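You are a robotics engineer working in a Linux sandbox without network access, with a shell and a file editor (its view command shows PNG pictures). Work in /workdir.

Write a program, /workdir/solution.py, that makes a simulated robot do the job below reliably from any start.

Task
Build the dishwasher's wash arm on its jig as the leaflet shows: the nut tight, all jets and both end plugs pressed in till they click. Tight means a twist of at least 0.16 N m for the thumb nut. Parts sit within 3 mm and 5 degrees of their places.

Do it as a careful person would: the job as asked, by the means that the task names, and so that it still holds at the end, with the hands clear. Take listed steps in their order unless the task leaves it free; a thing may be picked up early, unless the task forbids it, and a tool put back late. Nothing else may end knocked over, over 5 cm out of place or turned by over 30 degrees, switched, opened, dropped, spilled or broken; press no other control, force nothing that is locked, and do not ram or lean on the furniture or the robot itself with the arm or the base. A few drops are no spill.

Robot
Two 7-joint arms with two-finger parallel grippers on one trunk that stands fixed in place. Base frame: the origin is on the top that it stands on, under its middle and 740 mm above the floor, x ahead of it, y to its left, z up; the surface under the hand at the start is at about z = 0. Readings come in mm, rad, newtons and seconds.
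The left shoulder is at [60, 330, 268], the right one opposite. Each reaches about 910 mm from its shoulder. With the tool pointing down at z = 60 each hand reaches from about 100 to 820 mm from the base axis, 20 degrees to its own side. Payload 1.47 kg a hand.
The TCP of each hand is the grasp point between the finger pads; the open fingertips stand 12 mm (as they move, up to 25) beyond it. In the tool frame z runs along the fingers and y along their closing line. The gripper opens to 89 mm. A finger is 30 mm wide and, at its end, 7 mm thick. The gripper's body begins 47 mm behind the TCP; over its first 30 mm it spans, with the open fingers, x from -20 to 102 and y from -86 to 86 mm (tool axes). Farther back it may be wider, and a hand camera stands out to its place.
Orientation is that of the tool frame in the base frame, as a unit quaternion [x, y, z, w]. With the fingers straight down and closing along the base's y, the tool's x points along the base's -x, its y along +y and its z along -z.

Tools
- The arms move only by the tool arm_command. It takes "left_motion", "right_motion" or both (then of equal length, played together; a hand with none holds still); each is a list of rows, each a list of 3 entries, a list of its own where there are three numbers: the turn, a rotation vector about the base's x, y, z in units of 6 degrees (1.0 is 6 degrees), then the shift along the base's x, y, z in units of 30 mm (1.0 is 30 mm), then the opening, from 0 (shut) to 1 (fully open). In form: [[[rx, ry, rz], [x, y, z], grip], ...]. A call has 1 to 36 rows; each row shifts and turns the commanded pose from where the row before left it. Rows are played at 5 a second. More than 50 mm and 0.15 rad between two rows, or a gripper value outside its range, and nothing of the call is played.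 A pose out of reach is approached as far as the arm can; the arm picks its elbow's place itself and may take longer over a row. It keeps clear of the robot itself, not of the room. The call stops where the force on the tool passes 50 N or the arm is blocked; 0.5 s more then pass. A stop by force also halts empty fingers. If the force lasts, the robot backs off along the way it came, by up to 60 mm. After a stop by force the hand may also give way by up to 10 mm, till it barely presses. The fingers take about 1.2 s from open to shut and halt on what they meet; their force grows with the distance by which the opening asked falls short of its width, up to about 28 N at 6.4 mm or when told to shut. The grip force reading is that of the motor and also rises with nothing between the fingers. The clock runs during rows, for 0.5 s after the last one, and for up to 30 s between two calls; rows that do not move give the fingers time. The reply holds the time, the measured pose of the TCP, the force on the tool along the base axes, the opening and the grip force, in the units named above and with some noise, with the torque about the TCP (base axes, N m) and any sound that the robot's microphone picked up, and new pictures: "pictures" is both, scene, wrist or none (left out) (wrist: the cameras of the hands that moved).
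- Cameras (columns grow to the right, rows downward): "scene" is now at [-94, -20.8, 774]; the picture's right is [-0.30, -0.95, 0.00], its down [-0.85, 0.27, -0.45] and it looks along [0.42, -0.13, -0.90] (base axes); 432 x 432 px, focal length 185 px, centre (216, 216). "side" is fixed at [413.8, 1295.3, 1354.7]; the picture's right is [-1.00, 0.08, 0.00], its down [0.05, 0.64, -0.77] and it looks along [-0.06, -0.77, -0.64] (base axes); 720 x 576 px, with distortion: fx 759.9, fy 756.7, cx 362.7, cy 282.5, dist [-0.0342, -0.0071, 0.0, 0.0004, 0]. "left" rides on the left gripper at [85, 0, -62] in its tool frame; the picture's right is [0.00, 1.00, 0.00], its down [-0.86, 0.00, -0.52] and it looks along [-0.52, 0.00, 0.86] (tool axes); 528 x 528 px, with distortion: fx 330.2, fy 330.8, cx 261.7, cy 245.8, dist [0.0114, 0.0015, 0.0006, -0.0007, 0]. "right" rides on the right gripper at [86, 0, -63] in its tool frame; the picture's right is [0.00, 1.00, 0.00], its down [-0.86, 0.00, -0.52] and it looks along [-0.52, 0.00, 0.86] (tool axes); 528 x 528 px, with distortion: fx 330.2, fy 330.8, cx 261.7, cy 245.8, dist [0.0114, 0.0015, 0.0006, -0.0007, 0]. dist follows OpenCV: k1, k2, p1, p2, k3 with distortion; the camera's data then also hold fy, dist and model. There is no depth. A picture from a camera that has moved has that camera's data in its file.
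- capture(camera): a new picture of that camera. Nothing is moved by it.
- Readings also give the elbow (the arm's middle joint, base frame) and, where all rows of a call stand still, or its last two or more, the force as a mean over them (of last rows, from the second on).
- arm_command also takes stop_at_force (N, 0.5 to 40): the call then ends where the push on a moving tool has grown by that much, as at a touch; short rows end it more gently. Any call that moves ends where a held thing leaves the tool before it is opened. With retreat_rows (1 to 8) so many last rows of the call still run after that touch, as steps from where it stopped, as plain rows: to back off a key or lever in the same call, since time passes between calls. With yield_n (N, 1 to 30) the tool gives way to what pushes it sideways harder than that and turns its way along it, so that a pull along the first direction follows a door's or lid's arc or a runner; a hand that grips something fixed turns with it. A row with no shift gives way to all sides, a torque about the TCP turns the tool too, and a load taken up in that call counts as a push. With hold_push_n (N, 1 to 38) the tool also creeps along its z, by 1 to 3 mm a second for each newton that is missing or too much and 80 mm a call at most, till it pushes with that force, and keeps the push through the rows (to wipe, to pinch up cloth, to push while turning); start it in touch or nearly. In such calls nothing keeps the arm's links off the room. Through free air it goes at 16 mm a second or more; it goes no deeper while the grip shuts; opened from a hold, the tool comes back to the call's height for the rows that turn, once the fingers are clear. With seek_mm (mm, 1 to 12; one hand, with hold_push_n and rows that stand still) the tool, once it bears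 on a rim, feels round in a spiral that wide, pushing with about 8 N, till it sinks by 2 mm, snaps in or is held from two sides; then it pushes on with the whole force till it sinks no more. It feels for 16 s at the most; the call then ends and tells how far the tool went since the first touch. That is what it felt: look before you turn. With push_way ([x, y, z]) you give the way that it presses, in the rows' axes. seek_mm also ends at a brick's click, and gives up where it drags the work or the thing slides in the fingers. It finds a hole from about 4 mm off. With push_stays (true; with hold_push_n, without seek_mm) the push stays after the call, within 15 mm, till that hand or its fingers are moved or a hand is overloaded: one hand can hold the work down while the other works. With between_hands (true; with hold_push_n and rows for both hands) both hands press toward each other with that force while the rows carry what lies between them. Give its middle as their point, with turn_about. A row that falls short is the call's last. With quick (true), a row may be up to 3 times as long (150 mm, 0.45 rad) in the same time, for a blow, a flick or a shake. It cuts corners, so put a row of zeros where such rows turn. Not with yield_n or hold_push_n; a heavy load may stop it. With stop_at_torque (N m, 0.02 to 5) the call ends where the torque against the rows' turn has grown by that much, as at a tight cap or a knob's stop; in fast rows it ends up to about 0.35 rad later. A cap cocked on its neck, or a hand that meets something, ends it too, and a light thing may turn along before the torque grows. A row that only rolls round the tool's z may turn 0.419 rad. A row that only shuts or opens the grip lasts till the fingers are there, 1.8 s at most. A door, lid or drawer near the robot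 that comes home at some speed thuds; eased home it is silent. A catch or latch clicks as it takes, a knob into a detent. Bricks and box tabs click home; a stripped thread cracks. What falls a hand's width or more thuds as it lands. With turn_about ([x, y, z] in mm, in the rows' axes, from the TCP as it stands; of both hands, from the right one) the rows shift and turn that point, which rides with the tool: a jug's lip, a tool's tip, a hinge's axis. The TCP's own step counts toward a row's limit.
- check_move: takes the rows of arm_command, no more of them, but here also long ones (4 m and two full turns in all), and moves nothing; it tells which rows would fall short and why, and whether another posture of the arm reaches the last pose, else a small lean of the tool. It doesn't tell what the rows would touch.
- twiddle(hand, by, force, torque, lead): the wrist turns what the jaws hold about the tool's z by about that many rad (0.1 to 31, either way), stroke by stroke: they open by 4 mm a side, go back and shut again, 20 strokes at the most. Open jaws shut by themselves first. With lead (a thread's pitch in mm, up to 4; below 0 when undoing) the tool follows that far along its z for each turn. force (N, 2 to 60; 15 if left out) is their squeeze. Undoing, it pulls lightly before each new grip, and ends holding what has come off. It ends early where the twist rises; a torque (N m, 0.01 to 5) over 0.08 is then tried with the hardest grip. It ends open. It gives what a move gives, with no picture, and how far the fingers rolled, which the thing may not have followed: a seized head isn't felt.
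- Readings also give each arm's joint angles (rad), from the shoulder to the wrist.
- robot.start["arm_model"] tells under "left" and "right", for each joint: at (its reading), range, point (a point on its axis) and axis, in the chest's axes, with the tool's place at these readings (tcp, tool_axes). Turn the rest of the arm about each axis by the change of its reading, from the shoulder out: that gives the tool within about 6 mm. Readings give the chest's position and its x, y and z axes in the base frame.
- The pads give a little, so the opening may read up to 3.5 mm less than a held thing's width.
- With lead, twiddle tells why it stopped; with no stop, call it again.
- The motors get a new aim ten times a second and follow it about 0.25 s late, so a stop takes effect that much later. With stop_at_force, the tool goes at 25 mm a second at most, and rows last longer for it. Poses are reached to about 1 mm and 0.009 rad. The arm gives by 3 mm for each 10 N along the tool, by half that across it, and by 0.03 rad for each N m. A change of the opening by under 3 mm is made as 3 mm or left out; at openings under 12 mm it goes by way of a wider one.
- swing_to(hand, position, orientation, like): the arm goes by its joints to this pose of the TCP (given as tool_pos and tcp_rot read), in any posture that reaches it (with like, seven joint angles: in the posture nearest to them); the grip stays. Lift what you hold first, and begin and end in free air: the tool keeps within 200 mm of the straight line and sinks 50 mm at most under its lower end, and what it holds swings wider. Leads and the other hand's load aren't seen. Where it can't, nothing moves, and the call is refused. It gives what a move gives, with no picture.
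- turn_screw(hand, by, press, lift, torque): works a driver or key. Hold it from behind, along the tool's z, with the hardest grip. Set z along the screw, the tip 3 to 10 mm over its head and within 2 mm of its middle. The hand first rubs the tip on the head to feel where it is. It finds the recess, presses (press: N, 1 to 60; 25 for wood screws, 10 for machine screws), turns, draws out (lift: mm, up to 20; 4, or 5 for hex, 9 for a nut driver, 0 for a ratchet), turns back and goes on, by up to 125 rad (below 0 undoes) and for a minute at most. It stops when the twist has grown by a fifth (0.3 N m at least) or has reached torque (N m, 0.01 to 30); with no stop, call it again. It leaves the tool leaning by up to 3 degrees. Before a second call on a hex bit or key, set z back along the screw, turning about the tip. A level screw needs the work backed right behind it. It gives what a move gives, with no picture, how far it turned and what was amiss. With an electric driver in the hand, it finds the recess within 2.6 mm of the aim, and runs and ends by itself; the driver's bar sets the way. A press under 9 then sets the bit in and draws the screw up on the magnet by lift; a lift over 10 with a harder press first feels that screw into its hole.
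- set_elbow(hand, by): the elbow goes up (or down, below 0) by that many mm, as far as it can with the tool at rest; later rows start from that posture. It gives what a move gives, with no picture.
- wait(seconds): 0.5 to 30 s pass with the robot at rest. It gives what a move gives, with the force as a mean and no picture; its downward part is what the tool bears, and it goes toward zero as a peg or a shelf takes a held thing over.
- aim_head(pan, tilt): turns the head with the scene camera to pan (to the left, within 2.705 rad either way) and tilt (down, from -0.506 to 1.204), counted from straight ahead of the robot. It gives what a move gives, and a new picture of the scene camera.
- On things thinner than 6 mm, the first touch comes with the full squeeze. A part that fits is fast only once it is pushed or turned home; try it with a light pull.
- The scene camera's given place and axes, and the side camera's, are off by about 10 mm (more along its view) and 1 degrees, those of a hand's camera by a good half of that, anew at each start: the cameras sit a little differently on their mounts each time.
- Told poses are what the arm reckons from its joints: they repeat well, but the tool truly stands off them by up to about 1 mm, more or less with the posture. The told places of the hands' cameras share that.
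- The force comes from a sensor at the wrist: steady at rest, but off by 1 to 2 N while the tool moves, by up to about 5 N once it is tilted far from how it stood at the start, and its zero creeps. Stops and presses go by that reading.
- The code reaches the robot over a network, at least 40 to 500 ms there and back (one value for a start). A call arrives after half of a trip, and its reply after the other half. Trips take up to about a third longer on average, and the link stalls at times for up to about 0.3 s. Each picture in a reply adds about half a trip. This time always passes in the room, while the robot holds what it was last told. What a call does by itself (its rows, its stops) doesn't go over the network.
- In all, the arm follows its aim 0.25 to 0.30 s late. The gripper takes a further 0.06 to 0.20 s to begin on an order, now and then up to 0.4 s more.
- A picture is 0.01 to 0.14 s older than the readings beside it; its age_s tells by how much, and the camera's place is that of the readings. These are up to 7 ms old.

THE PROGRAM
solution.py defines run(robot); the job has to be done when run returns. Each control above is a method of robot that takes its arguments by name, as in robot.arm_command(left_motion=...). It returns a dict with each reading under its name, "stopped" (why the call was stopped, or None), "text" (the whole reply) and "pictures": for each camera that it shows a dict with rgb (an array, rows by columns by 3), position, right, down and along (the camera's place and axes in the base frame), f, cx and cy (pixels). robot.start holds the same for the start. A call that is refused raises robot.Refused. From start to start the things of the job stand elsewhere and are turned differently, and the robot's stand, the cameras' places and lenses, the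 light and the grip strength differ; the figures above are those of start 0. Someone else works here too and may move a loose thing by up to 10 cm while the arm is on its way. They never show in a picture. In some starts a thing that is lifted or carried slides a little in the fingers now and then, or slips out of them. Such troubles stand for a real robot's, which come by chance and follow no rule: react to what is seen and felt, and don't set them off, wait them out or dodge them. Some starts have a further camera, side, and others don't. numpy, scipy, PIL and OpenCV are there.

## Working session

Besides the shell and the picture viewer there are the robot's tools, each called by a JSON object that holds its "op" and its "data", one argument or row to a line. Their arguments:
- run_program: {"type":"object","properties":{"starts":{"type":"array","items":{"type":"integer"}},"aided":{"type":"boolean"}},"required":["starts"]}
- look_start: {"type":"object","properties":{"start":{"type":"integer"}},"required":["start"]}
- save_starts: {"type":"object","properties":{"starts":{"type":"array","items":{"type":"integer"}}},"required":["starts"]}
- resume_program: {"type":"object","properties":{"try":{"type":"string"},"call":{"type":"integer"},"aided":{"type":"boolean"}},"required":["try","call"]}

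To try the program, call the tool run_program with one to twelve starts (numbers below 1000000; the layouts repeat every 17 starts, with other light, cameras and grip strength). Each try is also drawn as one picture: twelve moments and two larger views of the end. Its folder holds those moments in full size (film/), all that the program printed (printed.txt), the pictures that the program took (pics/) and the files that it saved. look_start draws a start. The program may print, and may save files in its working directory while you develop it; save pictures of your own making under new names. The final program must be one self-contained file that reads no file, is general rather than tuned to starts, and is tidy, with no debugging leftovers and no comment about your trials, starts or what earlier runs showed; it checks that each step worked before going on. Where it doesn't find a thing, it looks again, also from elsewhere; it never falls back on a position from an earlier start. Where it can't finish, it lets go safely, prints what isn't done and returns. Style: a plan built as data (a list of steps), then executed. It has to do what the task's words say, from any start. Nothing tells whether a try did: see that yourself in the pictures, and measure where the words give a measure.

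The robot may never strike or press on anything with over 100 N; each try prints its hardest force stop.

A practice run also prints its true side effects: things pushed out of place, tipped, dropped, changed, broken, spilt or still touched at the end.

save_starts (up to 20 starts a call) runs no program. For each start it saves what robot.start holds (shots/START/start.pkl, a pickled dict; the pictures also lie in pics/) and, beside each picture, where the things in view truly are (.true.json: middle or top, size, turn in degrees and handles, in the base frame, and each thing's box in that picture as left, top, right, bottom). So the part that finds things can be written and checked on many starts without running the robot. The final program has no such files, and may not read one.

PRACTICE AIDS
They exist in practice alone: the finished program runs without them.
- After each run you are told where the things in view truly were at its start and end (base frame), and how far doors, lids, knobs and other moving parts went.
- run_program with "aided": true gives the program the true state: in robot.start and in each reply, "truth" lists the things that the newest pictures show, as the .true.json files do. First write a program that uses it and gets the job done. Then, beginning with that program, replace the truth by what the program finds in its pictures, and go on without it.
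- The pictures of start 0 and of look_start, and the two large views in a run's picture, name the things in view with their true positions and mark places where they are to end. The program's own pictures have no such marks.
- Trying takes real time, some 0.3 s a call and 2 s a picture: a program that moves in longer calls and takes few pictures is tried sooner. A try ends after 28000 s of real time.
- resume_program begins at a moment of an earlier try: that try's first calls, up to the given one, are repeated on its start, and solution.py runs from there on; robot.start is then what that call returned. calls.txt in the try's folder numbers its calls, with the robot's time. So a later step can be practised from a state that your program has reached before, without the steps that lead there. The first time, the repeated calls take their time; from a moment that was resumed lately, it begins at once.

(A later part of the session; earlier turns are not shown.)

```bash
cd /workdir && cat dev/p3.py
```

```text
# --------------------------------------------------------------------------------------- vision

def brush(radius):
    return cv2.getStructuringElement(cv2.MORPH_ELLIPSE, (2 * radius + 1, 2 * radius + 1))


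class View:
    """A picture from a hand's camera, balanced so that the work top is white."""

    def __init__(self, picture, tool, width, mount):
        u, _, vt = np.linalg.svd(np.array([picture[k] for k in ("right", "down", "along")]).T)
        self.told, self.tool = Pose(picture["position"], u @ vt), tool
        self.focal = np.array([picture["f"], picture.get("fy", picture["f"])])
        self.centre = np.array([picture["cx"], picture["cy"]]) - 0.5
        self.lens = np.array(picture.get("dist", np.zeros(5)), float)
        rgb = cv2.GaussianBlur(picture["rgb"].astype(np.float32), (0, 0), 0.8)
        grey = rgb.mean(2)
        low, high = np.percentile(grey, [60, 90])
        rgb /= np.median(rgb[(grey >= low) & (grey <= high)], 0)
        red, green, blue = np.moveaxis(rgb, 2, 0)
        self.light = rgb.mean(2)
        self.warmth = (red - blue) / (3 * self.light + 0.15)
        self.greenness = (green - (red + blue) / 2) / (3 * self.light + 0.15)
        self.ground = cv2.morphologyEx(self.light, cv2.MORPH_CLOSE, np.ones((71, 71), np.uint8))
        boxes = finger_boxes(width) + [((-20, -52, -70), (37, 52, -47))]
        self.gripper = [tool(corners(*box)) for box in boxes]
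        self.remount(mount)

    def remount(self, mount):
        """Corrects the camera's told place by a shift and a turn in its own axes."""
        self.camera = self.told * Pose(mount[:3], turn(mount[3:6]))
        self.local = self.camera.inverse()
        self.calibrated = mount.any()

    @property
    def fingers(self):
        return self.paint(self.gripper, 4 if self.calibrated else 16)

    def distort(self, flat):
        k1, k2, p1, p2, k3 = self.lens
        x, y = np.clip(flat[..., 0], -1.2, 1.2), np.clip(flat[..., 1], -1.2, 1.2)
        r = x * x + y * y
        radial = r * (k1 + r * (k2 + r * k3))
        return np.stack([x * radial + 2 * p1 * x * y + p2 * (r + 2 * x * x),
                         y * radial + p1 * (r + 2 * y * y) + 2 * p2 * x * y], -1)

    def project(self, points):
        q = self.local(points)
        flat = q[..., :2] / np.maximum(q[..., 2:], 5)
        return (flat + self.distort(flat)) * self.focal + self.centre

    def on_level(self, pixels, z):
        """Where the rays through the pixels meet a level plane."""
        flat = seen = (np.asarray(pixels, float) - self.centre) / self.focal
        for _ in range(4):
            flat = seen - self.distort(flat)
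        ray = np.concatenate([flat, np.ones_like(flat[..., :1])], -1) @ self.camera.R.T
        return self.camera.p + ray * (z - self.camera.p[2]) / np.minimum(ray[..., 2:], -0.05)

    def area(self, pixels, middle, z):
        """The area that a patch of pixels covers on a level plane."""
        spot, right, down = self.on_level(middle + [[0, 0], [1, 0], [0, 1]], z)
        return pixels.sum() * np.linalg.norm(np.cross(right - spot, down - spot))

    def paint(self, pieces, grow=0):
        """The pixels that convex pieces cover."""
        mask = np.zeros(self.light.shape, np.uint8)
        for piece in pieces:
            ahead = piece[self.local(piece)[:, 2] > 5]
            if len(ahead):
                hull = cv2.convexHull(np.round(self.project(ahead) * 4).astype(np.int32))
                cv2.fillConvexPoly(mask, hull, 1, shift=2)
        return cv2.dilate(mask, brush(grow)) > 0

    def shows(self, pixels, hidden):
        """Which of the pixels lie in the picture and are not hidden."""
        limit = np.array(hidden.shape[::-1]) - 4
        column, row = np.clip(np.round(pixels), 0, limit).astype(int).T
        return ((pixels > 3) & (pixels < limit)).all(-1) & ~hidden[row, column]

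    def evidence(self, colour):
        """An image that is positive on things of this colour."""
        if colour == "black":
            coloured = np.maximum(np.abs(self.warmth) - 0.075, self.greenness - 0.065)
            return 0.41 - self.light / np.maximum(self.ground, 0.7) - 20 * np.maximum(coloured, 0)
        return {"blue": np.minimum(-self.warmth - 0.135, 0.2 - 4 * self.greenness),
                "orange": self.warmth - 0.2, "brown": self.warmth - 0.075,
                "green": self.greenness - 0.065}[colour]


def blobs(mask, smallest):
    """The box (left, top, width, height), middle and pixels of each patch in a mask."""
    _, labels, stats, middles = cv2.connectedComponentsWithStats(mask.astype(np.uint8))
    return [(stats[k, :4], middles[k], labels == k)
            for k in range(1, len(stats)) if stats[k, 4] >= smallest]


def outline(view, pieces, pose):
    """Points of a model that lie on its outline in a view, with the outward normals there."""
    flats = [view.project(pose(piece)).astype(np.float32) for piece in pieces]
    hulls = [cv2.convexHull(flat, returnPoints=False)[:, 0] for flat in flats]
    anchors, normals = [], []
    for piece, flat, hull in zip(pieces, flats, hulls):
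        others = [f[h] for f, h in zip(flats, hulls) if f is not flat]
        for a, b in zip(hull, np.roll(hull, -1)):
            edge = flat[b] - flat[a]
            normal = np.array([edge[1], -edge[0]]) / (np.linalg.norm(edge) + 1e-6)
            normal *= np.sign(normal @ (flat[a] - flat.mean(0)))
            count = min(int(np.linalg.norm(edge) / 3) + 1, 30)
            for k in (np.arange(count) + 0.5) / count:
                pixel = tuple(map(float, flat[a] + k * edge))
                if all(cv2.pointPolygonTest(other, pixel, True) < -1.5 for other in others):
                    anchors.append(piece[a] + k * (piece[b] - piece[a]))
                    normals.append(normal)
    return np.reshape(anchors, (-1, 3)), np.reshape(normals, (-1, 2))


def visible_outline(view, pieces, pose, hidden):
    """The points of an outline that can be seen, their pixels and normals, and the count of all points."""
    anchors, normals = outline(view, pieces, pose)
    pixels = view.project(pose(anchors))
    seen = view.shows(pixels + 2 * normals, hidden) & view.shows(pixels - 2 * normals, hidden)
    return anchors[seen], pixels[seen], normals[seen], len(anchors)


def sample(image, pixels):
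    return map_coordinates(image, [pixels[..., 1], pixels[..., 0]], order=1, mode="nearest")


def steepest_fall(image, pixels, normals, reach):
    """Along each normal, the nearby point where the image falls most steeply."""
    steps = np.arange(-reach - 1, reach + 1.01, 0.25)
    values = sample(image, pixels[:, None] + steps[None, :, None] * normals[:, None])
    fall = values[:, :-8] - values[:, 8:]
    peak = np.maximum(fall - 0.7 * fall.max(1, keepdims=True), 0) + 1e-9
    peak *= np.abs(np.arange(fall.shape[1]) - fall.argmax(1)[:, None]) <= 5
    return pixels + normals * (peak @ steps[4:-4] / peak.sum(1))[:, None]


def fit_outline(sights, pieces, pose_of, start, reaches=(4, 2, 2), spread=30.0):
    """Fits a model to the edges in some views.

    Each sight is a view, an image that is high inside the model, and the pixels to ignore.
    `pose_of` gives the model's pose for some values, which begin at `start` and are expected
    within `spread` of zero. Returns the values and the share of the outline that agrees.
    """
    values, agreement = np.array(start, float), 0.0
    for reach in reaches:
        marks, total = [], 0
        for view, image, hidden in sights:
            anchors, pixels, normals, count = visible_outline(view, pieces, pose_of(values), hidden)
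            total += count
            if len(anchors) >= 6:
                marks.append((view, anchors, normals, steepest_fall(image, pixels, normals, reach)))
        if not marks:
            return values, 0.0

        def misfit(x):
            pose, blur = pose_of(x[:-1]), x[-1]
            return np.concatenate([((view.project(pose(anchors)) - edges) * normals).sum(1) + blur
                                   for view, anchors, normals, edges in marks] + [x[:-1] / spread, x[-1:]])

        result = least_squares(misfit, [*values, 0], loss="cauchy", f_scale=0.8, max_nfev=25)
        values = result.x[:-1]
        agreement = (np.abs(result.fun[:-len(result.x)]) < 1.0).sum() / total
    return values, agreement


def sight_hole(view, pose, radius, hidden, reaches=(3, 2)):
    """The true middle of a dark hole that is expected in the xy plane of a pose, or None."""
    values, agreement = fit_outline([(view, -view.light, hidden)], [disc(radius)],
                                    lambda x: pose * Pose([*x, 0]), [0, 0], reaches)
    return pose([*values, 0]) if agreement > 0.7 else None


# The wash arm is known by its row of holes.

def hole_pose(arm, y):
    return arm * Pose([0, y, WASH_ARM.height])


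def find_wash_arm(view, level, near=None):
    """Looks for the wash arm lying at a level. Returns its pose and the pixel of each hole seen."""
    top, spots = level + WASH_ARM.height, []
    for (_, _, width, height), middle, pixels in blobs((view.light < 0.55 * view.ground) & ~view.fingers, 15):
        if 30 < view.area(pixels, middle, top) < 230 and pixels.sum() > 0.55 * width * height:
            spots.append(view.on_level(middle, top))
    spots, rows = np.reshape(spots, (-1, 3)), np.array(sorted(ARM_HOLES))
    best, best_score = None, 3.4 if near else 6.0
    stretch, stray = (0.06, 20) if view.calibrated else (0.18, 30)
    for a, b in itertools.combinations(spots, 2):
        a, b = (a, b) if a[1] < b[1] else (b, a)
        length = np.linalg.norm(b - a)
        for first, last in itertools.combinations(rows, 2):
            if last - first < 100 or abs(length / (last - first) - 1) > stretch:
                continue
            holes = a + (rows[:, None] - first) * (b - a) / (last - first)
            if near and np.linalg.norm((holes[4] - near.p)[:2]) > stray:
                continue
            gaps = np.linalg.norm(holes[:, None] - spots, axis=2)
            score = np.maximum(1 - (gaps.min(1) / 4) ** 2, 0).sum() - abs(length / (last - first) - 1)
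            if score > best_score:
                best, best_score = (flat_pose(*holes[4, :2], level, bearing(b - a) - 90), gaps), score
    if best is None:
        return None, {}
    pose, gaps = best
    if near and pose.R[:, 1] @ near.R[:, 1] < 0:
        pose, gaps = pose * Pose(R=turn(180 * UP)), gaps[::-1]
    seen = {}
    for y, gap in zip(rows, gaps):
        if gap.min() < 4:
            middle = sight_hole(view, Pose(spots[gap.argmin()]), ARM_HOLES[y], view.fingers)
            if middle is not None:
                seen[y] = view.project(middle)
    return (pose, seen) if len(seen) >= 3 else (None, {})


def adjust(sightings, arm, mount, free_mount):
    """Fits the wash arm's pose, and the camera's mount if it is free, to the holes seen.

    Returns the pose, the mount and the typical misfit in pixels.
    """
    def unpack(x):
        return (flat_pose(*(arm.p + x[:3]), bearing(arm.R[:, 0]) + x[3]),
                x[4:] if free_mount else mount)

    def misfit(x):
        pose, mounted = unpack(x)
        parts = [x[2:3] * (1.5 if free_mount else 20), x[4:7] / 30, x[7:] / 3]
        for view, seen in sightings:
            view.remount(mounted)
            holes = pose([[0, y, WASH_ARM.height] for y in seen])
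            parts.append((view.project(holes) - list(seen.values())).ravel())
        return np.concatenate(parts)

    start = np.concatenate([np.zeros(4), mount if free_mount else []])
    best = least_squares(misfit, start, loss="soft_l1", f_scale=0.5).x
    return *unpack(best), np.percentile(np.abs(misfit(best)), 75)


# The jig is a dark plate with a bright collar in its middle.

JIG_PIECES = [corners((-40, -160, 0), (40, 160, PLATE_TOP))] + [
    corners((-25, 125 * end, 0), (25, 145 * end, 56)) for end in (-1, 1)]
SPINDLE_PIECES = [np.concatenate([disc(radius, bottom), disc(radius, top)]) for radius, bottom, top
                  in ((COLLAR_RADIUS, COLLAR_TOP - 0.5, COLLAR_TOP), (7, COLLAR_TOP, SPINDLE_TOP))]


def find_jig(views, around):
    """The jig's pose from several views of the place around a point, or None."""
    step, ticks = 2.0, np.arange(-400, 401, 2.0)
    grid = np.stack(np.meshgrid(around[0] + ticks, around[1] + ticks, [PLATE_TOP]), -1)[:, :, 0]
    votes, count = np.zeros(grid.shape[:2], np.float32), np.zeros(grid.shape[:2], np.float32)
    for view in views:
        pixels = view.project(grid.reshape(-1, 3))
        seen = view.shows(pixels, view.fingers).reshape(votes.shape)
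        light = sample(view.light, pixels).reshape(votes.shape)
        votes += seen * np.where(light < 0.42, 1, -1)
        count += seen
    votes /= np.maximum(count, 1)
    offsets = np.stack(np.meshgrid(*[np.arange(-180, 181, step)] * 2, [0]), -1)[:, :, 0]
    found = []
    for yaw in range(-90, 90, 3):
        x, y, _ = np.abs(np.moveaxis(offsets @ turn(yaw * UP), 2, 0))
        plate = (x < 40) & (y < 160) & (np.hypot(x, y) > 28)
        pattern = (plate / plate.sum() - ((x < 54) & (y < 174) & ((x > 44) | (y > 164))) / 5000)
        _, score, _, (column, row) = cv2.minMaxLoc(cv2.filter2D(votes, -1, pattern.astype(np.float32)))
        found.append((score, flat_pose(*grid[row, column, :2], 0, yaw)))
    score, jig = max(found, key=lambda pair: pair[0])
    if score < 0.9:
        return None
    moved, _ = fit_outline([(view, -view.light, view.fingers) for view in views], JIG_PIECES[:1],
                           lambda x: jig * flat_pose(x[0], x[1], 0, x[2]), [0, 0, 0], (8, 4, 2))
    jig = jig * flat_pose(moved[0], moved[1], 0, moved[2])
    sights = [(view, view.light, view.fingers | view.paint([jig(SPINDLE_PIECES[1])], 1)) for view in views]
    moved, agreement = fit_outline(sights, SPINDLE_PIECES[:1], lambda x: jig * Pose(x), [0, 0, 0])
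    return jig * Pose(moved) if agreement > 0.3 else None


# The leaflet is known by its pictures of a blue and an orange jet, which stand side by side.

ICON_HEIGHT, ICON_GAP = 116.0, 79.5
BLUE_ICON = np.array([59.0, 135.0, 0.0])


def icons(view, colour):
    rim = np.pad(view.fingers[2:-2, 2:-2], 2, constant_values=True)
    return [view.on_level(middle, ICON_HEIGHT)
            for (_, _, width, height), middle, pixels in blobs(view.evidence(colour) > 0.03, 60)
            if pixels.sum() > 0.55 * width * height and not (pixels & rim).any()
            and 200 < view.area(pixels, middle, ICON_HEIGHT) < 600]


def find_leaflet(views, arm):
    """The pose of the middle of the lower edge of the leaflet behind the wash arm, or None."""
    found = []
    for view in views:
        for blue, orange in itertools.product(icons(view, "blue"), icons(view, "orange")):
            yaw = wrap(bearing(blue - orange) - 90)
            foot = blue - turn(yaw * UP) @ BLUE_ICON
            behind_arm = foot[0] - arm.p[0] > 120 and abs(foot[1] - arm.p[1]) < 300
            if abs(np.linalg.norm(blue - orange) - ICON_GAP) < 9 and abs(yaw) < 35 and behind_arm:
                found.append([*foot[:2], 0, yaw])
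    return flat_pose(*np.median(found, 0)) if found else None


# Small parts are known by their colour and outline.

def resting_poses(kind, level):
    """The ways in which a part can rest at a level, each with a handicap if it is unusual."""
    in_hole = level in (TRAY_TOP, ARM_TOP)
    poses = [Pose((level + (0 if in_hole else kind.stem)) * UP)]
    if kind.stem:
        poses.append(Pose((level + kind.height) * UP, turn([180, 0, 0])))
    poses += [Pose((level + kind.radius) * UP, turn_onto(UP, heading(yaw)))
              for yaw in range(0, 360 if kind.stem else 180, 15)]
    return [(pose, 0.08 * (Part(kind, pose).upset and kind not in JETS)) for pose in poses]


def stance(pose):
    """1 for a part that stands upright, 0 for one that lies, -1 for one that is upside down."""
    return round(pose.axis[2])


def best_of_each_stance(ranked, count):
    """The first few of each stance from a list whose entries begin with a pose."""
    return [entry for kind in (1, 0, -1) for entry in [e for e in ranked if stance(e[0]) == kind][:count]]


def pieces_in_sight(kind, pose):
    """The pieces of a part, without the stem if that is down a hole."""
    return kind.pieces()[:1] if pose.axis[2] > 0.9 and pose.p[2] > kind.stem + 3 else kind.pieces()


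class Scan:
    """The pixels of a view that have the colour of one kind of part.

    What lies on the `ignored` solids does not count; the `screens` may hide a part that is lower.
    """

    def __init__(self, view, kind, ignored, screens):
        self.view, self.kind, self.image = view, kind, view.evidence(kind.colour)
        self.blind = view.fingers | view.paint([s.hull for s in ignored], 2)
        mask = cv2.morphologyEx(np.uint8((self.image > 0) & ~self.blind), cv2.MORPH_OPEN, brush(1))
        self.mask = binary_fill_holes(mask) & ~self.blind
        self.cover = np.zeros(mask.shape, np.float32)
        for solid in sorted(screens, key=lambda solid: solid.hull[:, 2].max()):
            self.cover[view.paint([solid.hull], 2)] = solid.hull[:, 2].max()

    def hidden(self, height):
        """The pixels that tell nothing about a part whose middle is at a height."""
        return self.blind | ((self.cover > height) & ~self.mask)

    def silhouette(self, pose, grow=0):
        return self.view.paint([pose(piece) for piece in pieces_in_sight(self.kind, pose)], grow)

    def size(self, point):
        """The part's radius in pixels, were it at a point."""
        return self.view.focal[0] * self.kind.radius / max(self.view.local(point)[2], 20)

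    def match(self, pose):
        """How well the pixels agree with a part in a pose, and the share of it that can be seen."""
        middle = pose(self.kind.middle)
        pixel, size = self.view.project(middle), self.size(middle)
        if (pixel < size).any() or (pixel > np.array(self.mask.shape[::-1]) - size).any():
            return 0.0, 0.0
        model = self.silhouette(pose)
        shown = model & ~self.hidden(middle[2])
        around = cv2.circle(np.zeros(model.shape, np.uint8), tuple(map(int, pixel)), int(2.8 * size), 1, -1)
        either = shown | (self.mask & (around > 0))
        return (np.count_nonzero(shown & self.mask) / (np.count_nonzero(either) + 1),
                np.count_nonzero(shown) / (np.count_nonzero(model) + 1))

    def guesses(self, levels):
        """For each patch of a fitting size, the resting poses that cover it best."""
        for (left, top, width, height), middle, pixels in blobs(self.mask, 50):
            size = self.size(self.view.on_level(middle, 10))
            too_warm = self.kind is RING and np.median(self.view.warmth[pixels]) > 0.3
            cut_off = pixels[[0, -1]].any() or pixels[:, [0, -1]].any()
            if too_warm or cut_off or not 1 < max(width, height) / size < 7:
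                continue
            margin, play = int(3 * size) + 4, int(size) + 1
            window = np.s_[max(top - margin, 0):top + height + margin,
                           max(left - margin, 0):left + width + margin]
            trials = []
            for level in levels(lambda z: self.view.on_level(middle, z)):
                votes = np.pad(np.where(pixels, 1, np.where(self.hidden(level + 4), 0, -1))[window], play)
                for pose, handicap in resting_poses(self.kind, level):
                    centre = pose(self.kind.middle)
                    start = self.view.on_level(middle, centre[2])
                    model = self.silhouette(pose.shifted(start - centre))[window]
                    scores = cv2.matchTemplate(np.float32(votes), np.float32(model), cv2.TM_CCORR)
                    best = middle + cv2.minMaxLoc(scores)[3] - play
                    trials.append((pose.shifted(self.view.on_level(best, centre[2]) - centre), handicap))
            yield from best_of_each_stance(sorted(trials, key=lambda trial: -self.match(trial[0])[0]), 2)

    def nozzle(self, pose):
        """Between -1 and 1: whether a jet's dark nozzle shows where it should; 0 if it cannot show."""
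        view, top = self.view, pose * Pose(self.kind.height * UP)
        facing = unit(view.camera.p - top.p) @ pose.axis
        if self.kind not in JETS or facing < 0.4 or self.match(pose)[1] < 0.7:
            return 0.0
        darkest = sample(view.light, view.project(top(np.concatenate([disc(0.5), disc(1.2)])))).min()
        return np.clip(10 * (0.83 - darkest / np.median(sample(view.light, view.project(top(disc(3.3)))))), -1, 1)


def joint_match(scans, pose):
    matches, shares = np.array([scan.match(pose) for scan in scans]).T
    return matches @ shares ** 2 / max(shares @ shares, 0.4)


def refine(scans, rough):
    """Fits a resting pose to the edges in the scans.

    Returns it, and the share of its outline that is crisp, which tells a black part from its shadow.
    """
    kind = scans[0].kind
    pieces, lying = pieces_in_sight(kind, rough), abs(rough.axis[2]) < 0.7

    def pose_of(x):
        return Pose(rough.p + [x[0], x[1], 0], turn(x[2] * lying * UP) @ rough.R)

    sights = [(scan.view, scan.image, scan.hidden(rough(kind.middle)[2]))
              for scan in scans if scan.match(rough)[1] > 0.3]
    pose = pose_of(fit_outline(sights, pieces, pose_of, [0, 0, 0])[0])
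    crisp = []
    for view, image, hidden in sights:
        _, pixels, normals, _ = visible_outline(view, pieces, pose, hidden)
        near, far = (sample(image, pixels - k * normals) - sample(image, pixels + k * normals) for k in (1.5, 4.5))
        crisp += list(near > 0.5 * far + 0.02)
    return pose, np.mean(crisp or [0])


def find_parts(scans, levels, expected=()):
    """The parts that the scans agree on, as (match, pose), the best match first.

    `levels` tells the surfaces along a line of sight. Poses that are `expected` are preferred.
    """
    kind, found = scans[0].kind, []
    guesses = [(pose, -0.05) for pose in expected]
    for pose, handicap in itertools.chain(*(scan.guesses(levels) for scan in scans)):
        alike = any(np.linalg.norm(pose.p - other.p) < 20 and pose.axis @ other.axis > 0.85 for other in expected)
        guesses.append((pose, -0.05 if alike else handicap))
    while guesses:
        rated = sorted(((pose, handicap, joint_match(scans, pose) - handicap) for pose, handicap in guesses),
                       key=lambda rating: -rating[2])
        leader, _, best = rated[0]
        if best < 0.5:
            break
        close = [r for r in rated if r[2] > best - 0.25 and np.linalg.norm(r[0].p - leader.p) < 30]
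        rivals = []
        for rough, handicap, _ in best_of_each_stance(close, 2):
            pose, crisp = refine(scans, rough)
            nozzle = np.mean([scan.nozzle(pose) for scan in scans])
            rivals.append((joint_match(scans, pose) + 0.6 * crisp * (kind is PLUG) + 0.15 * nozzle - handicap, pose))
        pose = max(rivals, key=lambda rival: rival[0])[1]
        found.append((joint_match(scans, pose), pose))
        for scan in scans:
            explained = scan.silhouette(pose, 3)
            scan.blind, scan.mask = scan.blind | explained, scan.mask & ~explained
        guesses = [(pose, handicap) for pose, handicap, score in rated[1:] if score > 0.3]
    return sorted(found, key=lambda pair: -pair[0])
```

```bash
cd /workdir && sed -n 1,400p dev/p4.py
```

```text
# ------------------------------------------------------------------------------------ the bench

class Bench:
    """What is known of the things on the work top."""

    def __init__(self, kinds):
        self.parts = [Part(kind) for kind in kinds]
        self.arm = next(part for part in self.parts if part.kind is WASH_ARM)
        self.jig = None
        self.jig_solids, self.leaflet, self.tray, self.clutter, self.wall = [], [], [], [], []

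    def having(self, state, kind=None):
        return [part for part in self.parts if part.state == state and kind in (None, part.kind)]

    def part_solids(self, *without):
        return [solid for part in self.parts if part.state != "lost" and part not in without
                for solid in part.solids()]

    def solids(self, *without):
        return (ROBOT_SOLIDS + self.jig_solids + self.leaflet + self.tray + self.clutter + self.wall
                + self.part_solids(*without))

    def assembly(self):
        """The room that the finished wash arm takes up."""
        return [Solid(self.jig, (-20, -ARM_END, ARM_SEAT), (20, ARM_END, ARM_TOP + 16)),
                Solid(self.jig, (-27, -90, ARM_SEAT), (27, 90, NUT_SEAT + NUT.height))]

    def scans(self, views, kind, *without):
        """Scans for one kind of part, in which the other known things are not mistaken for it."""
        screens = ROBOT_SOLIDS + self.jig_solids + self.tray + self.part_solids(*without)
        if kind is PLUG:
            return [Scan(view, kind, self.leaflet + screens, []) for view in views]
        alike = (RING, ORANGE_JET) if kind in (RING, ORANGE_JET) else (kind,)
        unlike = [p for p in self.parts if p.kind not in alike or (p.kind is RING and p.state == "fitted")]
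        return [Scan(view, kind, self.leaflet + self.part_solids(*unlike, *without), screens) for view in views]

    def levels(self, point_at):
        """The heights of the surfaces that a line of sight meets; `point_at` follows that line."""
        tops = {PLATE_TOP: self.jig_solids[:1], TRAY_TOP: self.tray,
                ARM_TOP: self.arm.solids() if self.arm.state == "fitted" else []}
        found = [level for level, solids in tops.items()
                 if clearance(point_at(level + 8)[None] - 9 * UP, solids) < 2]
        spot = point_at(8)
        on_top = spot[0] > 0 and any(np.linalg.norm(spot - p) < REACH for p in SHOULDERS.values())
        if on_top and clearance(spot[None], self.jig_solids[:1] + self.tray + self.leaflet) > 0:
            found.append(0.0)
        return found

    def seat(self, kind, y):
        """The place of a jet on top of the wash arm, or of a plug in one of its ends."""
        if kind is PLUG:
            return self.arm.pose * Pose([0, y, WASH_ARM.height / 2], turn_onto(UP, [0, np.sign(y), 0]))
        return hole_pose(self.arm.pose, y)

    def perches(self, kind):
        """The poses in which a part of this kind may be on the spindle or in an end of the wash arm."""
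        mounted = self.arm.state == "fitted"
        if kind is PLUG:
            return [self.seat(kind, end * (ARM_END + gap)) for end in (-1, 1) for gap in (0, 7) if mounted]
        levels = {NUT: (NUT_SEAT, SPINDLE_TOP - 3.5),
                  RING: (ARM_TOP if mounted else COLLAR_TOP, SPINDLE_SHOULDER, SPINDLE_TOP)}
        return [self.jig.shifted(level * UP) for level in levels.get(kind, ())]

    def note(self, part, pose):
        part.pose, part.state = pose, "loose"
        self.clutter = [solid for solid in self.clutter if solid.distance(part.middle[None])[0] > 0]

    def note_clutter(self, views):
        """Takes dark things that do not belong to the job as obstacles."""
        ticks = np.arange(-500, 501, 10.0)
        grid = np.stack(np.meshgrid(self.jig.p[0] + ticks, self.jig.p[1] + 200 + ticks, [25.0]), -1)[:, :, 0]
        dark, seen = np.zeros((2, *grid.shape[:2]))
        for scan in self.scans(views, PLUG):
            pixels = scan.view.project(grid.reshape(-1, 3))
            shown = scan.view.shows(pixels, scan.blind).reshape(seen.shape)
            dark += shown & map_coordinates(scan.mask, pixels.T[::-1], order=0).reshape(seen.shape)
            seen += shown
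        for _, _, cells in blobs(dark > 0.7 * np.maximum(seen, 1), 12):
            (x, y), radius = cv2.minEnclosingCircle(np.float32(grid[cells][:, :2]))
            solid = post(Pose([x, y, 0]), radius + 5, 0, 65)
            if radius < 110 and all(solid.distance(p.middle[None])[0] > 15 for p in self.having("loose")):
                self.clutter.append(solid)

    def free_spots(self, part):
        """Open places on the work top, those near the part first."""
        solids = self.solids(part) + self.assembly()
        spots = [self.jig([x, y, 0]) for x in range(-220, 61, 20) for y in range(-160, 381, 20)]
        rooms = [clearance(spot + [[0, 0, 5], [0, 0, 45]], solids, 70) for spot in spots]
        costs = [np.linalg.norm(spot - part.middle) - 8 * room for spot, room in zip(spots, rooms)]
        return [spots[k] for k in np.argsort(costs) if rooms[k] > 35]


# --------------------------------------------------------------------------------------- grasps

APPROACH = 92.0
CARRY_HEIGHT = 46.0
TIP_GAP = 1.8
TURN_FROM, TURN_TO = -60.0, 30.0


@dataclass
class Grasp:
    tool: Pose
    widths: tuple
    opening: float
    cost: float

    @property
    def hover(self):
        return self.tool.shifted(-APPROACH * self.tool.axis)


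def grasp_at(point, floor, yaw, pitch, offset, widths, gap, cost):
    """A grasp with the fingertips at the height `floor` and `point` at `offset` along the tool's x."""
    R = attitude(yaw, pitch)
    corner = min((R @ [x - offset, 0, 0])[2] for x in (-15, 15))
    depth = (point[2] + corner - floor) / -R[2, 2]
    tool = Pose(point - R @ [offset, 0, fingertip(widths[0]) - depth], R)
    return Grasp(tool, widths, widths[1] + 2 * gap, cost + abs(pitch) + 3 * (7 - gap))


def floor_under(part):
    """The height down to which the fingers may reach beside a part."""
    if part.lying:
        return part.pose.p[2] - part.kind.radius + TIP_GAP
    return min(part.pose.p[2], part.pose(part.kind.height * UP)[2]) + TIP_GAP


def head_middle(part):
    return part.pose((part.kind.height - part.kind.taper) / 2 * UP)


def fitting_grasps(part):
    """Grasps that leave free the faces on which the part is fitted."""
    kind, floor, widths = part.kind, floor_under(part), (2 * part.kind.radius,) * 2
    for gap in (7, 3.5):
        if kind is WASH_ARM:
            for yaw, pitch in itertools.product((90, 270), (0, -14, -28)):
                yield grasp_at(part.middle, floor + 1.2, bearing(part.pose.R[:, 0]) + yaw, pitch, 0,
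                               widths, gap, 0)
        elif kind is PLUG:
            for yaw, offset in ((180, -17), (0, 17)):
                yield grasp_at(part.pose.p, floor, bearing(part.pose.axis) + yaw, 0, offset,
                               widths, gap, 20 * (offset > 0))
        else:
            for yaw, pitch in itertools.product(range(0, 360, 15), (0,) if kind is NUT else (0, -12, -24)):
                yield grasp_at(part.pose(4 * UP), floor + 2.2 * (kind is NUT), yaw, pitch, pitch / 2.4,
                               widths, gap, abs(wrap(yaw - 90)) / 15)


def fetching_grasps(part):
    """Grasps that are only good enough to take a small part to a better place."""
    kind, floor = part.kind, floor_under(part)
    points = part.pose(part.points())
    for swing in range(0, 360, 15):
        yaw = swing + (bearing(part.pose.axis) if part.lying else 0)
        across = points @ heading(yaw + 90)
        point = part.middle if part.lying and swing % 180 else head_middle(part)
        point = point + heading(yaw + 90) * ((across.max() + across.min()) / 2 - point @ heading(yaw + 90))
        width = across.max() - across.min()
        square = not part.lying or swing % 90 == 0
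        widths = (width if square else min(2 * kind.radius, kind.height + kind.stem), width)
        cost = 0 if not part.lying or swing % 180 == 0 else 10 if square else 40
        for gap, (pitch, offset) in itertools.product((7, 3.5), ((0, 0), (0, 9), (0, -9), (-25, -8), (-50, -11))):
            yield grasp_at(point, floor, yaw, pitch, offset, widths, gap, cost + abs(offset))


def turning_grasps(part):
    """Grasps from which a quarter turn of the hand brings an upset part toward its proper rest."""
    point, floor = head_middle(part), floor_under(part)
    slope = np.radians(-TURN_FROM)
    offset = min((point[2] - floor - 2.2 * np.cos(slope)) / np.sin(slope) - 15, 5)
    for yaw in [bearing(part.pose.axis)] if part.lying else range(0, 360, 15):
        yield grasp_at(point, floor, yaw, TURN_FROM, offset, (2 * part.kind.radius,) * 2, 7, 0)


def useful_grasps(part):
    return turning_grasps(part) if part.upset else fitting_grasps(part)


def awkwardness(hand, tool):
    """A cost for tool poses near the limits of the arm; infinite where it should not go."""
    roll = abs(hand.posture(tool)[0][6])
    strain = max(hand.strain(tool), hand.strain(tool.shifted(50 * UP)))
    if hand.span(tool.p) > REACH or strain > 0 or roll > 172:
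        return np.inf
    other_shoulder = hand.shoulder * [1, -1, 1]
    crowding = 205 - np.linalg.norm((tool.p - WRIST_TO_TCP * tool.axis - other_shoulder)[:2])
    return 3 * max(roll - 150, 0) + max(crowding, 0)


def rank_grasps(hand, part, grasps, solids):
    """The grasps that the hand has room for, the best first."""
    ranked, bodies = [], {}
    near = [solid for solid in solids if solid.distance(part.middle[None])[0] < 330]
    for grasp in grasps:
        cost = grasp.cost + awkwardness(hand, grasp.tool)
        if cost == np.inf:
            continue
        if grasp.opening not in bodies:
            bodies[grasp.opening] = gripper_points(grasp.opening)
        points = grasp.tool(bodies[grasp.opening])
        raised = np.maximum(points, [-np.inf, -np.inf, floor_under(part) + 6.5])
        room = clearance(raised, near, 8)
        if room > 1 and clearance(points, near, 1) > 0.3:
            tried = sum(Pose(R=R).error_to(Pose(R=grasp.tool.R))[1] < 20 for R in part.failed_grasps)
            ranked.append((cost + 5 * (8 - room) + 25 * tried, grasp))
    for _, grasp in sorted(ranked, key=lambda pair: pair[0]):
        way_in = [grasp.tool.toward(grasp.hover, share) for share in (0.15, 0.35, 0.6, 1)]
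        if all(hand.strain(pose) <= 0 and clearance(pose(bodies[grasp.opening]), near, 2) > 1 for pose in way_in):
            yield grasp


# -------------------------------------------------------------------------------------- the job

PARKED = {"left": Pose([400, 420, 340], attitude(90)), "right": Pose([480, -500, 340], attitude(90))}
OVERVIEW = [Pose([x, y, z], attitude(0, pitch)) for x, y, z, pitch in (
    (410, 100, 320, -15), (220, 20, 300, -20), (250, -190, 290, -20), (330, -120, 320, 25))]
MORE_OVERVIEW = [Pose([x, y, z], attitude(yaw, pitch)) for x, y, z, yaw, pitch in (
    (330, 0, 340, 0, 25), (330, -240, 340, 0, 25), (280, -60, 340, 90, -25), (280, -260, 320, 90, -25))]
CALIBRATION_VIEWS = ((250, 45, 5), (260, 110, -28), (240, 180, -10), (250, 250, 0), (205, 90, -5),
                     (270, 140, 10), (270, 300, -15))
GOOD_MATCH = 0.62
PROBES = sorted(((1.4 * i, 1.4 * j) for i in range(-2, 3) for j in range(-3, 4)),
                key=lambda probe: np.hypot(1.3 * probe[0], probe[1]))[:23]
PROBES.insert(3, (0, 0))
LANE = 76.0
NUT_TWIST, NUT_PITCH = 0.25, 1.25
MISHAPS = (Trouble, ValueError, ArithmeticError, cv2.error)


class Job:
    def __init__(self, robot, kinds):
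        readings = dict(robot.start)
        self.hands = {side: Hand(robot, side, readings) for side in SHOULDERS}
        self.bench = Bench(kinds)

    # Getting about

    def routes(self, hand, goal):
        """Lists of corners that lead to a goal. A part is carried low and beside the jig if it can be."""
        here, jig = hand.pose, self.bench.jig
        if hand.part:
            low = [[here.toward(goal, max(1 - LANE / (np.linalg.norm((goal.p - here.p)[:2]) + 1), 0)).p]]
            for x in (-LANE, LANE):
                first, last = (jig([x, jig.inverse()(pose.p)[1], 0]) for pose in (here, goal))
                low += [[last], [first, last]]

            def cost(vias):
                legs = list(zip([here.p] + vias, vias + [goal.p]))
                nearest = min(hand.span(a + k * (b - a)) for a, b in legs for k in (0, 0.25, 0.5, 0.75))
                return sum(np.linalg.norm((b - a)[:2]) for a, b in legs) + 5 * max(280 - nearest, 0)

            for vias in sorted(low, key=cost):
                turned = [Pose(via, goal.R if via is vias[-1] else here.R).at_height(here.p[2]) for via in vias]
                top = max(here.p[2], goal.p[2])
                yield turned + [turned[-1].at_height(top), goal.at_height(top), goal]
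        for level in (0, 150, 220, 340):
            start, end = here.at_height(max(level, here.p[2])), goal.at_height(max(level, goal.p[2]))
            upright = [Pose(pose.p, attitude(angles(pose.R)[0])) for pose in (start, end)]
            yield [start, end, goal]
            if min(start.axis @ -UP, end.axis @ -UP) < 0.95:
                yield [start, *upright, end, goal]
            if jig:
                yield [start, *(Pose([jig.p[0], *pose.p[1:]], pose.R) for pose in upright), end, goal]

    def route(self, hand, goal):
        """The poses along a free way to a goal, or None."""
        solids, body = self.bench.solids(hand.part) + [WORK_TOP], hand.body()

        def room(pose):
            return min(clearance(pose(body), solids, 12), clearance(hand.forearm(pose), self.bench.leaflet, 70) - 55)

        if room(goal) < 1 or hand.span(goal.p) > REACH or hand.strain(goal) > 0:
            return None
        least_room, most_strain = min(room(goal), room(hand.pose)) - 1, max(hand.strain(hand.pose), 0) + 1
        free = (hand.path(corners, 35 if hand.part else 45) for corners in self.routes(hand, goal) if all(
            hand.strain(pose) < most_strain and room(pose) >= least_room for pose in hand.path(corners, 20)))
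        return next(filter(hand.can_follow, free), None)

    def travel(self, hand, goal):
        """Goes to a goal if there is a way. Returns whether it did."""
        poses = self.route(hand, goal)
        if not poses:
            return False
        while poses:
            folded = [k for k, pose in enumerate(poses) if hand.strain(pose) > -70]
            count = max(folded[0], 4) if folded else len(poses)
            hand.follow(poses[:count])
            poses = poses[count:]
            if hand.elbow_out > 90 or clearance(hand.pose(hand.body()), self.bench.solids(hand.part), 30) >= 30:
                hand.straighten()
        hand.go(goal)
        return True

    def must_travel(self, hand, goal):
        if not self.travel(hand, goal):
            raise Trouble(f"the {hand.side} hand found no free way")

    def draw_back(self, hand, height):
        """Lifts the hand until its lowest point is at a height, backing out from under an overhang."""
        here, body, solids = hand.pose, hand.body(), self.bench.solids(hand.part)
        rise = max(height - here(body)[:, 2].min(), 0) * UP
        if min(clearance(here.shifted(k * rise)(body), solids, 2) for k in (0.4, 0.7, 1)) < 1 < rise[2]:
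            if here.axis[2] > -0.95:
                here = here.shifted(-55 * here.axis)
                hand.go(here)
                rise = max(height - here(body)[:, 2].min(), 0) * UP
        hand.follow(hand.path([here.shifted(rise)], 35, unwind=False))

    def park(self, hand):
        if hand.pose.error_to(PARKED[hand.side])[0] > 10:
            self.must_travel(hand, PARKED[hand.side])

    def other(self, hand):
        return next(other for other in self.hands.values() if other is not hand)

    # Finding things

    def views(self, hand, poses):
        """Takes a picture from each of the poses that can be reached."""
        for pose in poses:
            hand.opening = FULL_OPENING
            if self.travel(hand, pose):
                yield hand.look()

    def two_views(self, hand, point, distance):
        """Pictures of a place from two sides."""
        outward = bearing(point - hand.shoulder)
        poses = [viewpoint(point, distance, outward + twist, -8) for twist in (120, 240, 180, 50, 310)]
        return list(itertools.islice(self.views(hand, poses), 2))

    def calibrate(self, hand, views):
        """Fits the camera's mount and the wash arm's pose to more pictures of the arm's holes."""
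        arm = self.bench.arm
        aim = arm.pose(WASH_ARM.height * UP) + [45 if arm.state == "loose" else 15, 20, 0]
        poses = [viewpoint(aim, *view) for view in CALIBRATION_VIEWS]
        poses = [pose for pose in poses if hand.span(pose.p) > 270]
        views = views + list(itertools.islice(self.views(hand, poses), 5))
        sightings = [(view, find_wash_arm(view, arm.pose.p[2], arm.pose)[1]) for view in views]
        sightings = [(view, seen) for view, seen in sightings if seen]
        if len(sightings) < 3:
            raise Trouble("too few holes of the wash arm were seen")
        pose, mount, misfit = adjust(sightings, arm.pose, hand.mount, True)
        if misfit > 0.9:
            raise Trouble("the pictures of the wash arm do not agree")
        arm.pose, hand.mount = pose.at_height(arm.pose.p[2]), mount
        for view in views:
            view.remount(mount)
        return views

    def sight(self, hand, part, views, near, reach):
        """The pose in which some pictures show a part within reach of a pose, or None."""
        if part.kind is WASH_ARM:
            for level in (0.0, ARM_SEAT):
                found = [(view, *find_wash_arm(view, level, near if reach < 50 else None)) for view in views]
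                found = [(view, pose, seen) for view, pose, seen in found if seen]
                if found:
                    view, pose, seen = max(found, key=lambda sighting: len(sighting[2]))
                    pose, _, misfit = adjust([(view, seen)], pose, hand.mount, False)
                    if misfit < 1.2:
                        return pose.at_height(level)
            return None
        expected = [near] * (reach < 50) + self.bench.perches(part.kind)
        for match, pose in find_parts(self.bench.scans(views, part.kind, part), self.bench.levels, expected):
            if match > GOOD_MATCH and np.linalg.norm(pose.p - near.p) < reach:
                return pose
        return None

    def search(self, hand, part):
        """Looks for a lost part, first where it was last and then all over the work top."""
        last = part.pose or self.bench.jig.shifted([0, 200, 0])
        places = [self.bench.jig([x, y, 0]) for x in (-170, 40) for y in (-300, -90, 120, 330)]
        places = [last.at_height(0).p] + sorted(places, key=lambda place: np.linalg.norm(place - last.p))
        sides = ((120, 300, -18), (240, 300, -18), (180, 260, 5), (50, 260, 5), (310, 260, 5))
        order = sorted(itertools.product(range(len(places)), range(len(sides))), key=sum)
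        poses = [viewpoint(places[p], sides[s][1], bearing(places[p] - hand.shoulder) + sides[s][0], sides[s][2])
                 for p, s in order]
        for view in self.views(hand, poses):
            lead = self.sight(hand, part, [view], last, np.inf)
            if lead:
                views = self.two_views(hand, lead(part.kind.middle), 220) or [view]
                pose = self.sight(hand, part, views, lead, 40)
                if pose:
                    return self.bench.note(part, pose)
        raise DeadEnd(f"a {part.kind.name} is nowhere to be seen")

    def check_place(self, hand, part):
        """Corrects a part's pose from a picture. Returns how it has moved from the pose expected."""
        expected = part.pose
        pose = self.sight(hand, part, [hand.look()], expected, 40)
        if pose is None or stance(pose) != stance(expected):
            part.state = "lost"
            raise Trouble(f"the {part.kind.name} is not where it was")
        self.bench.note(part, pose)
        if part.kind is not WASH_ARM:
            part.pose = Pose(pose.p, turn_onto(expected.axis, pose.axis) @ expected.R)
        return part.pose * expected.inverse()

    # Handling parts
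```

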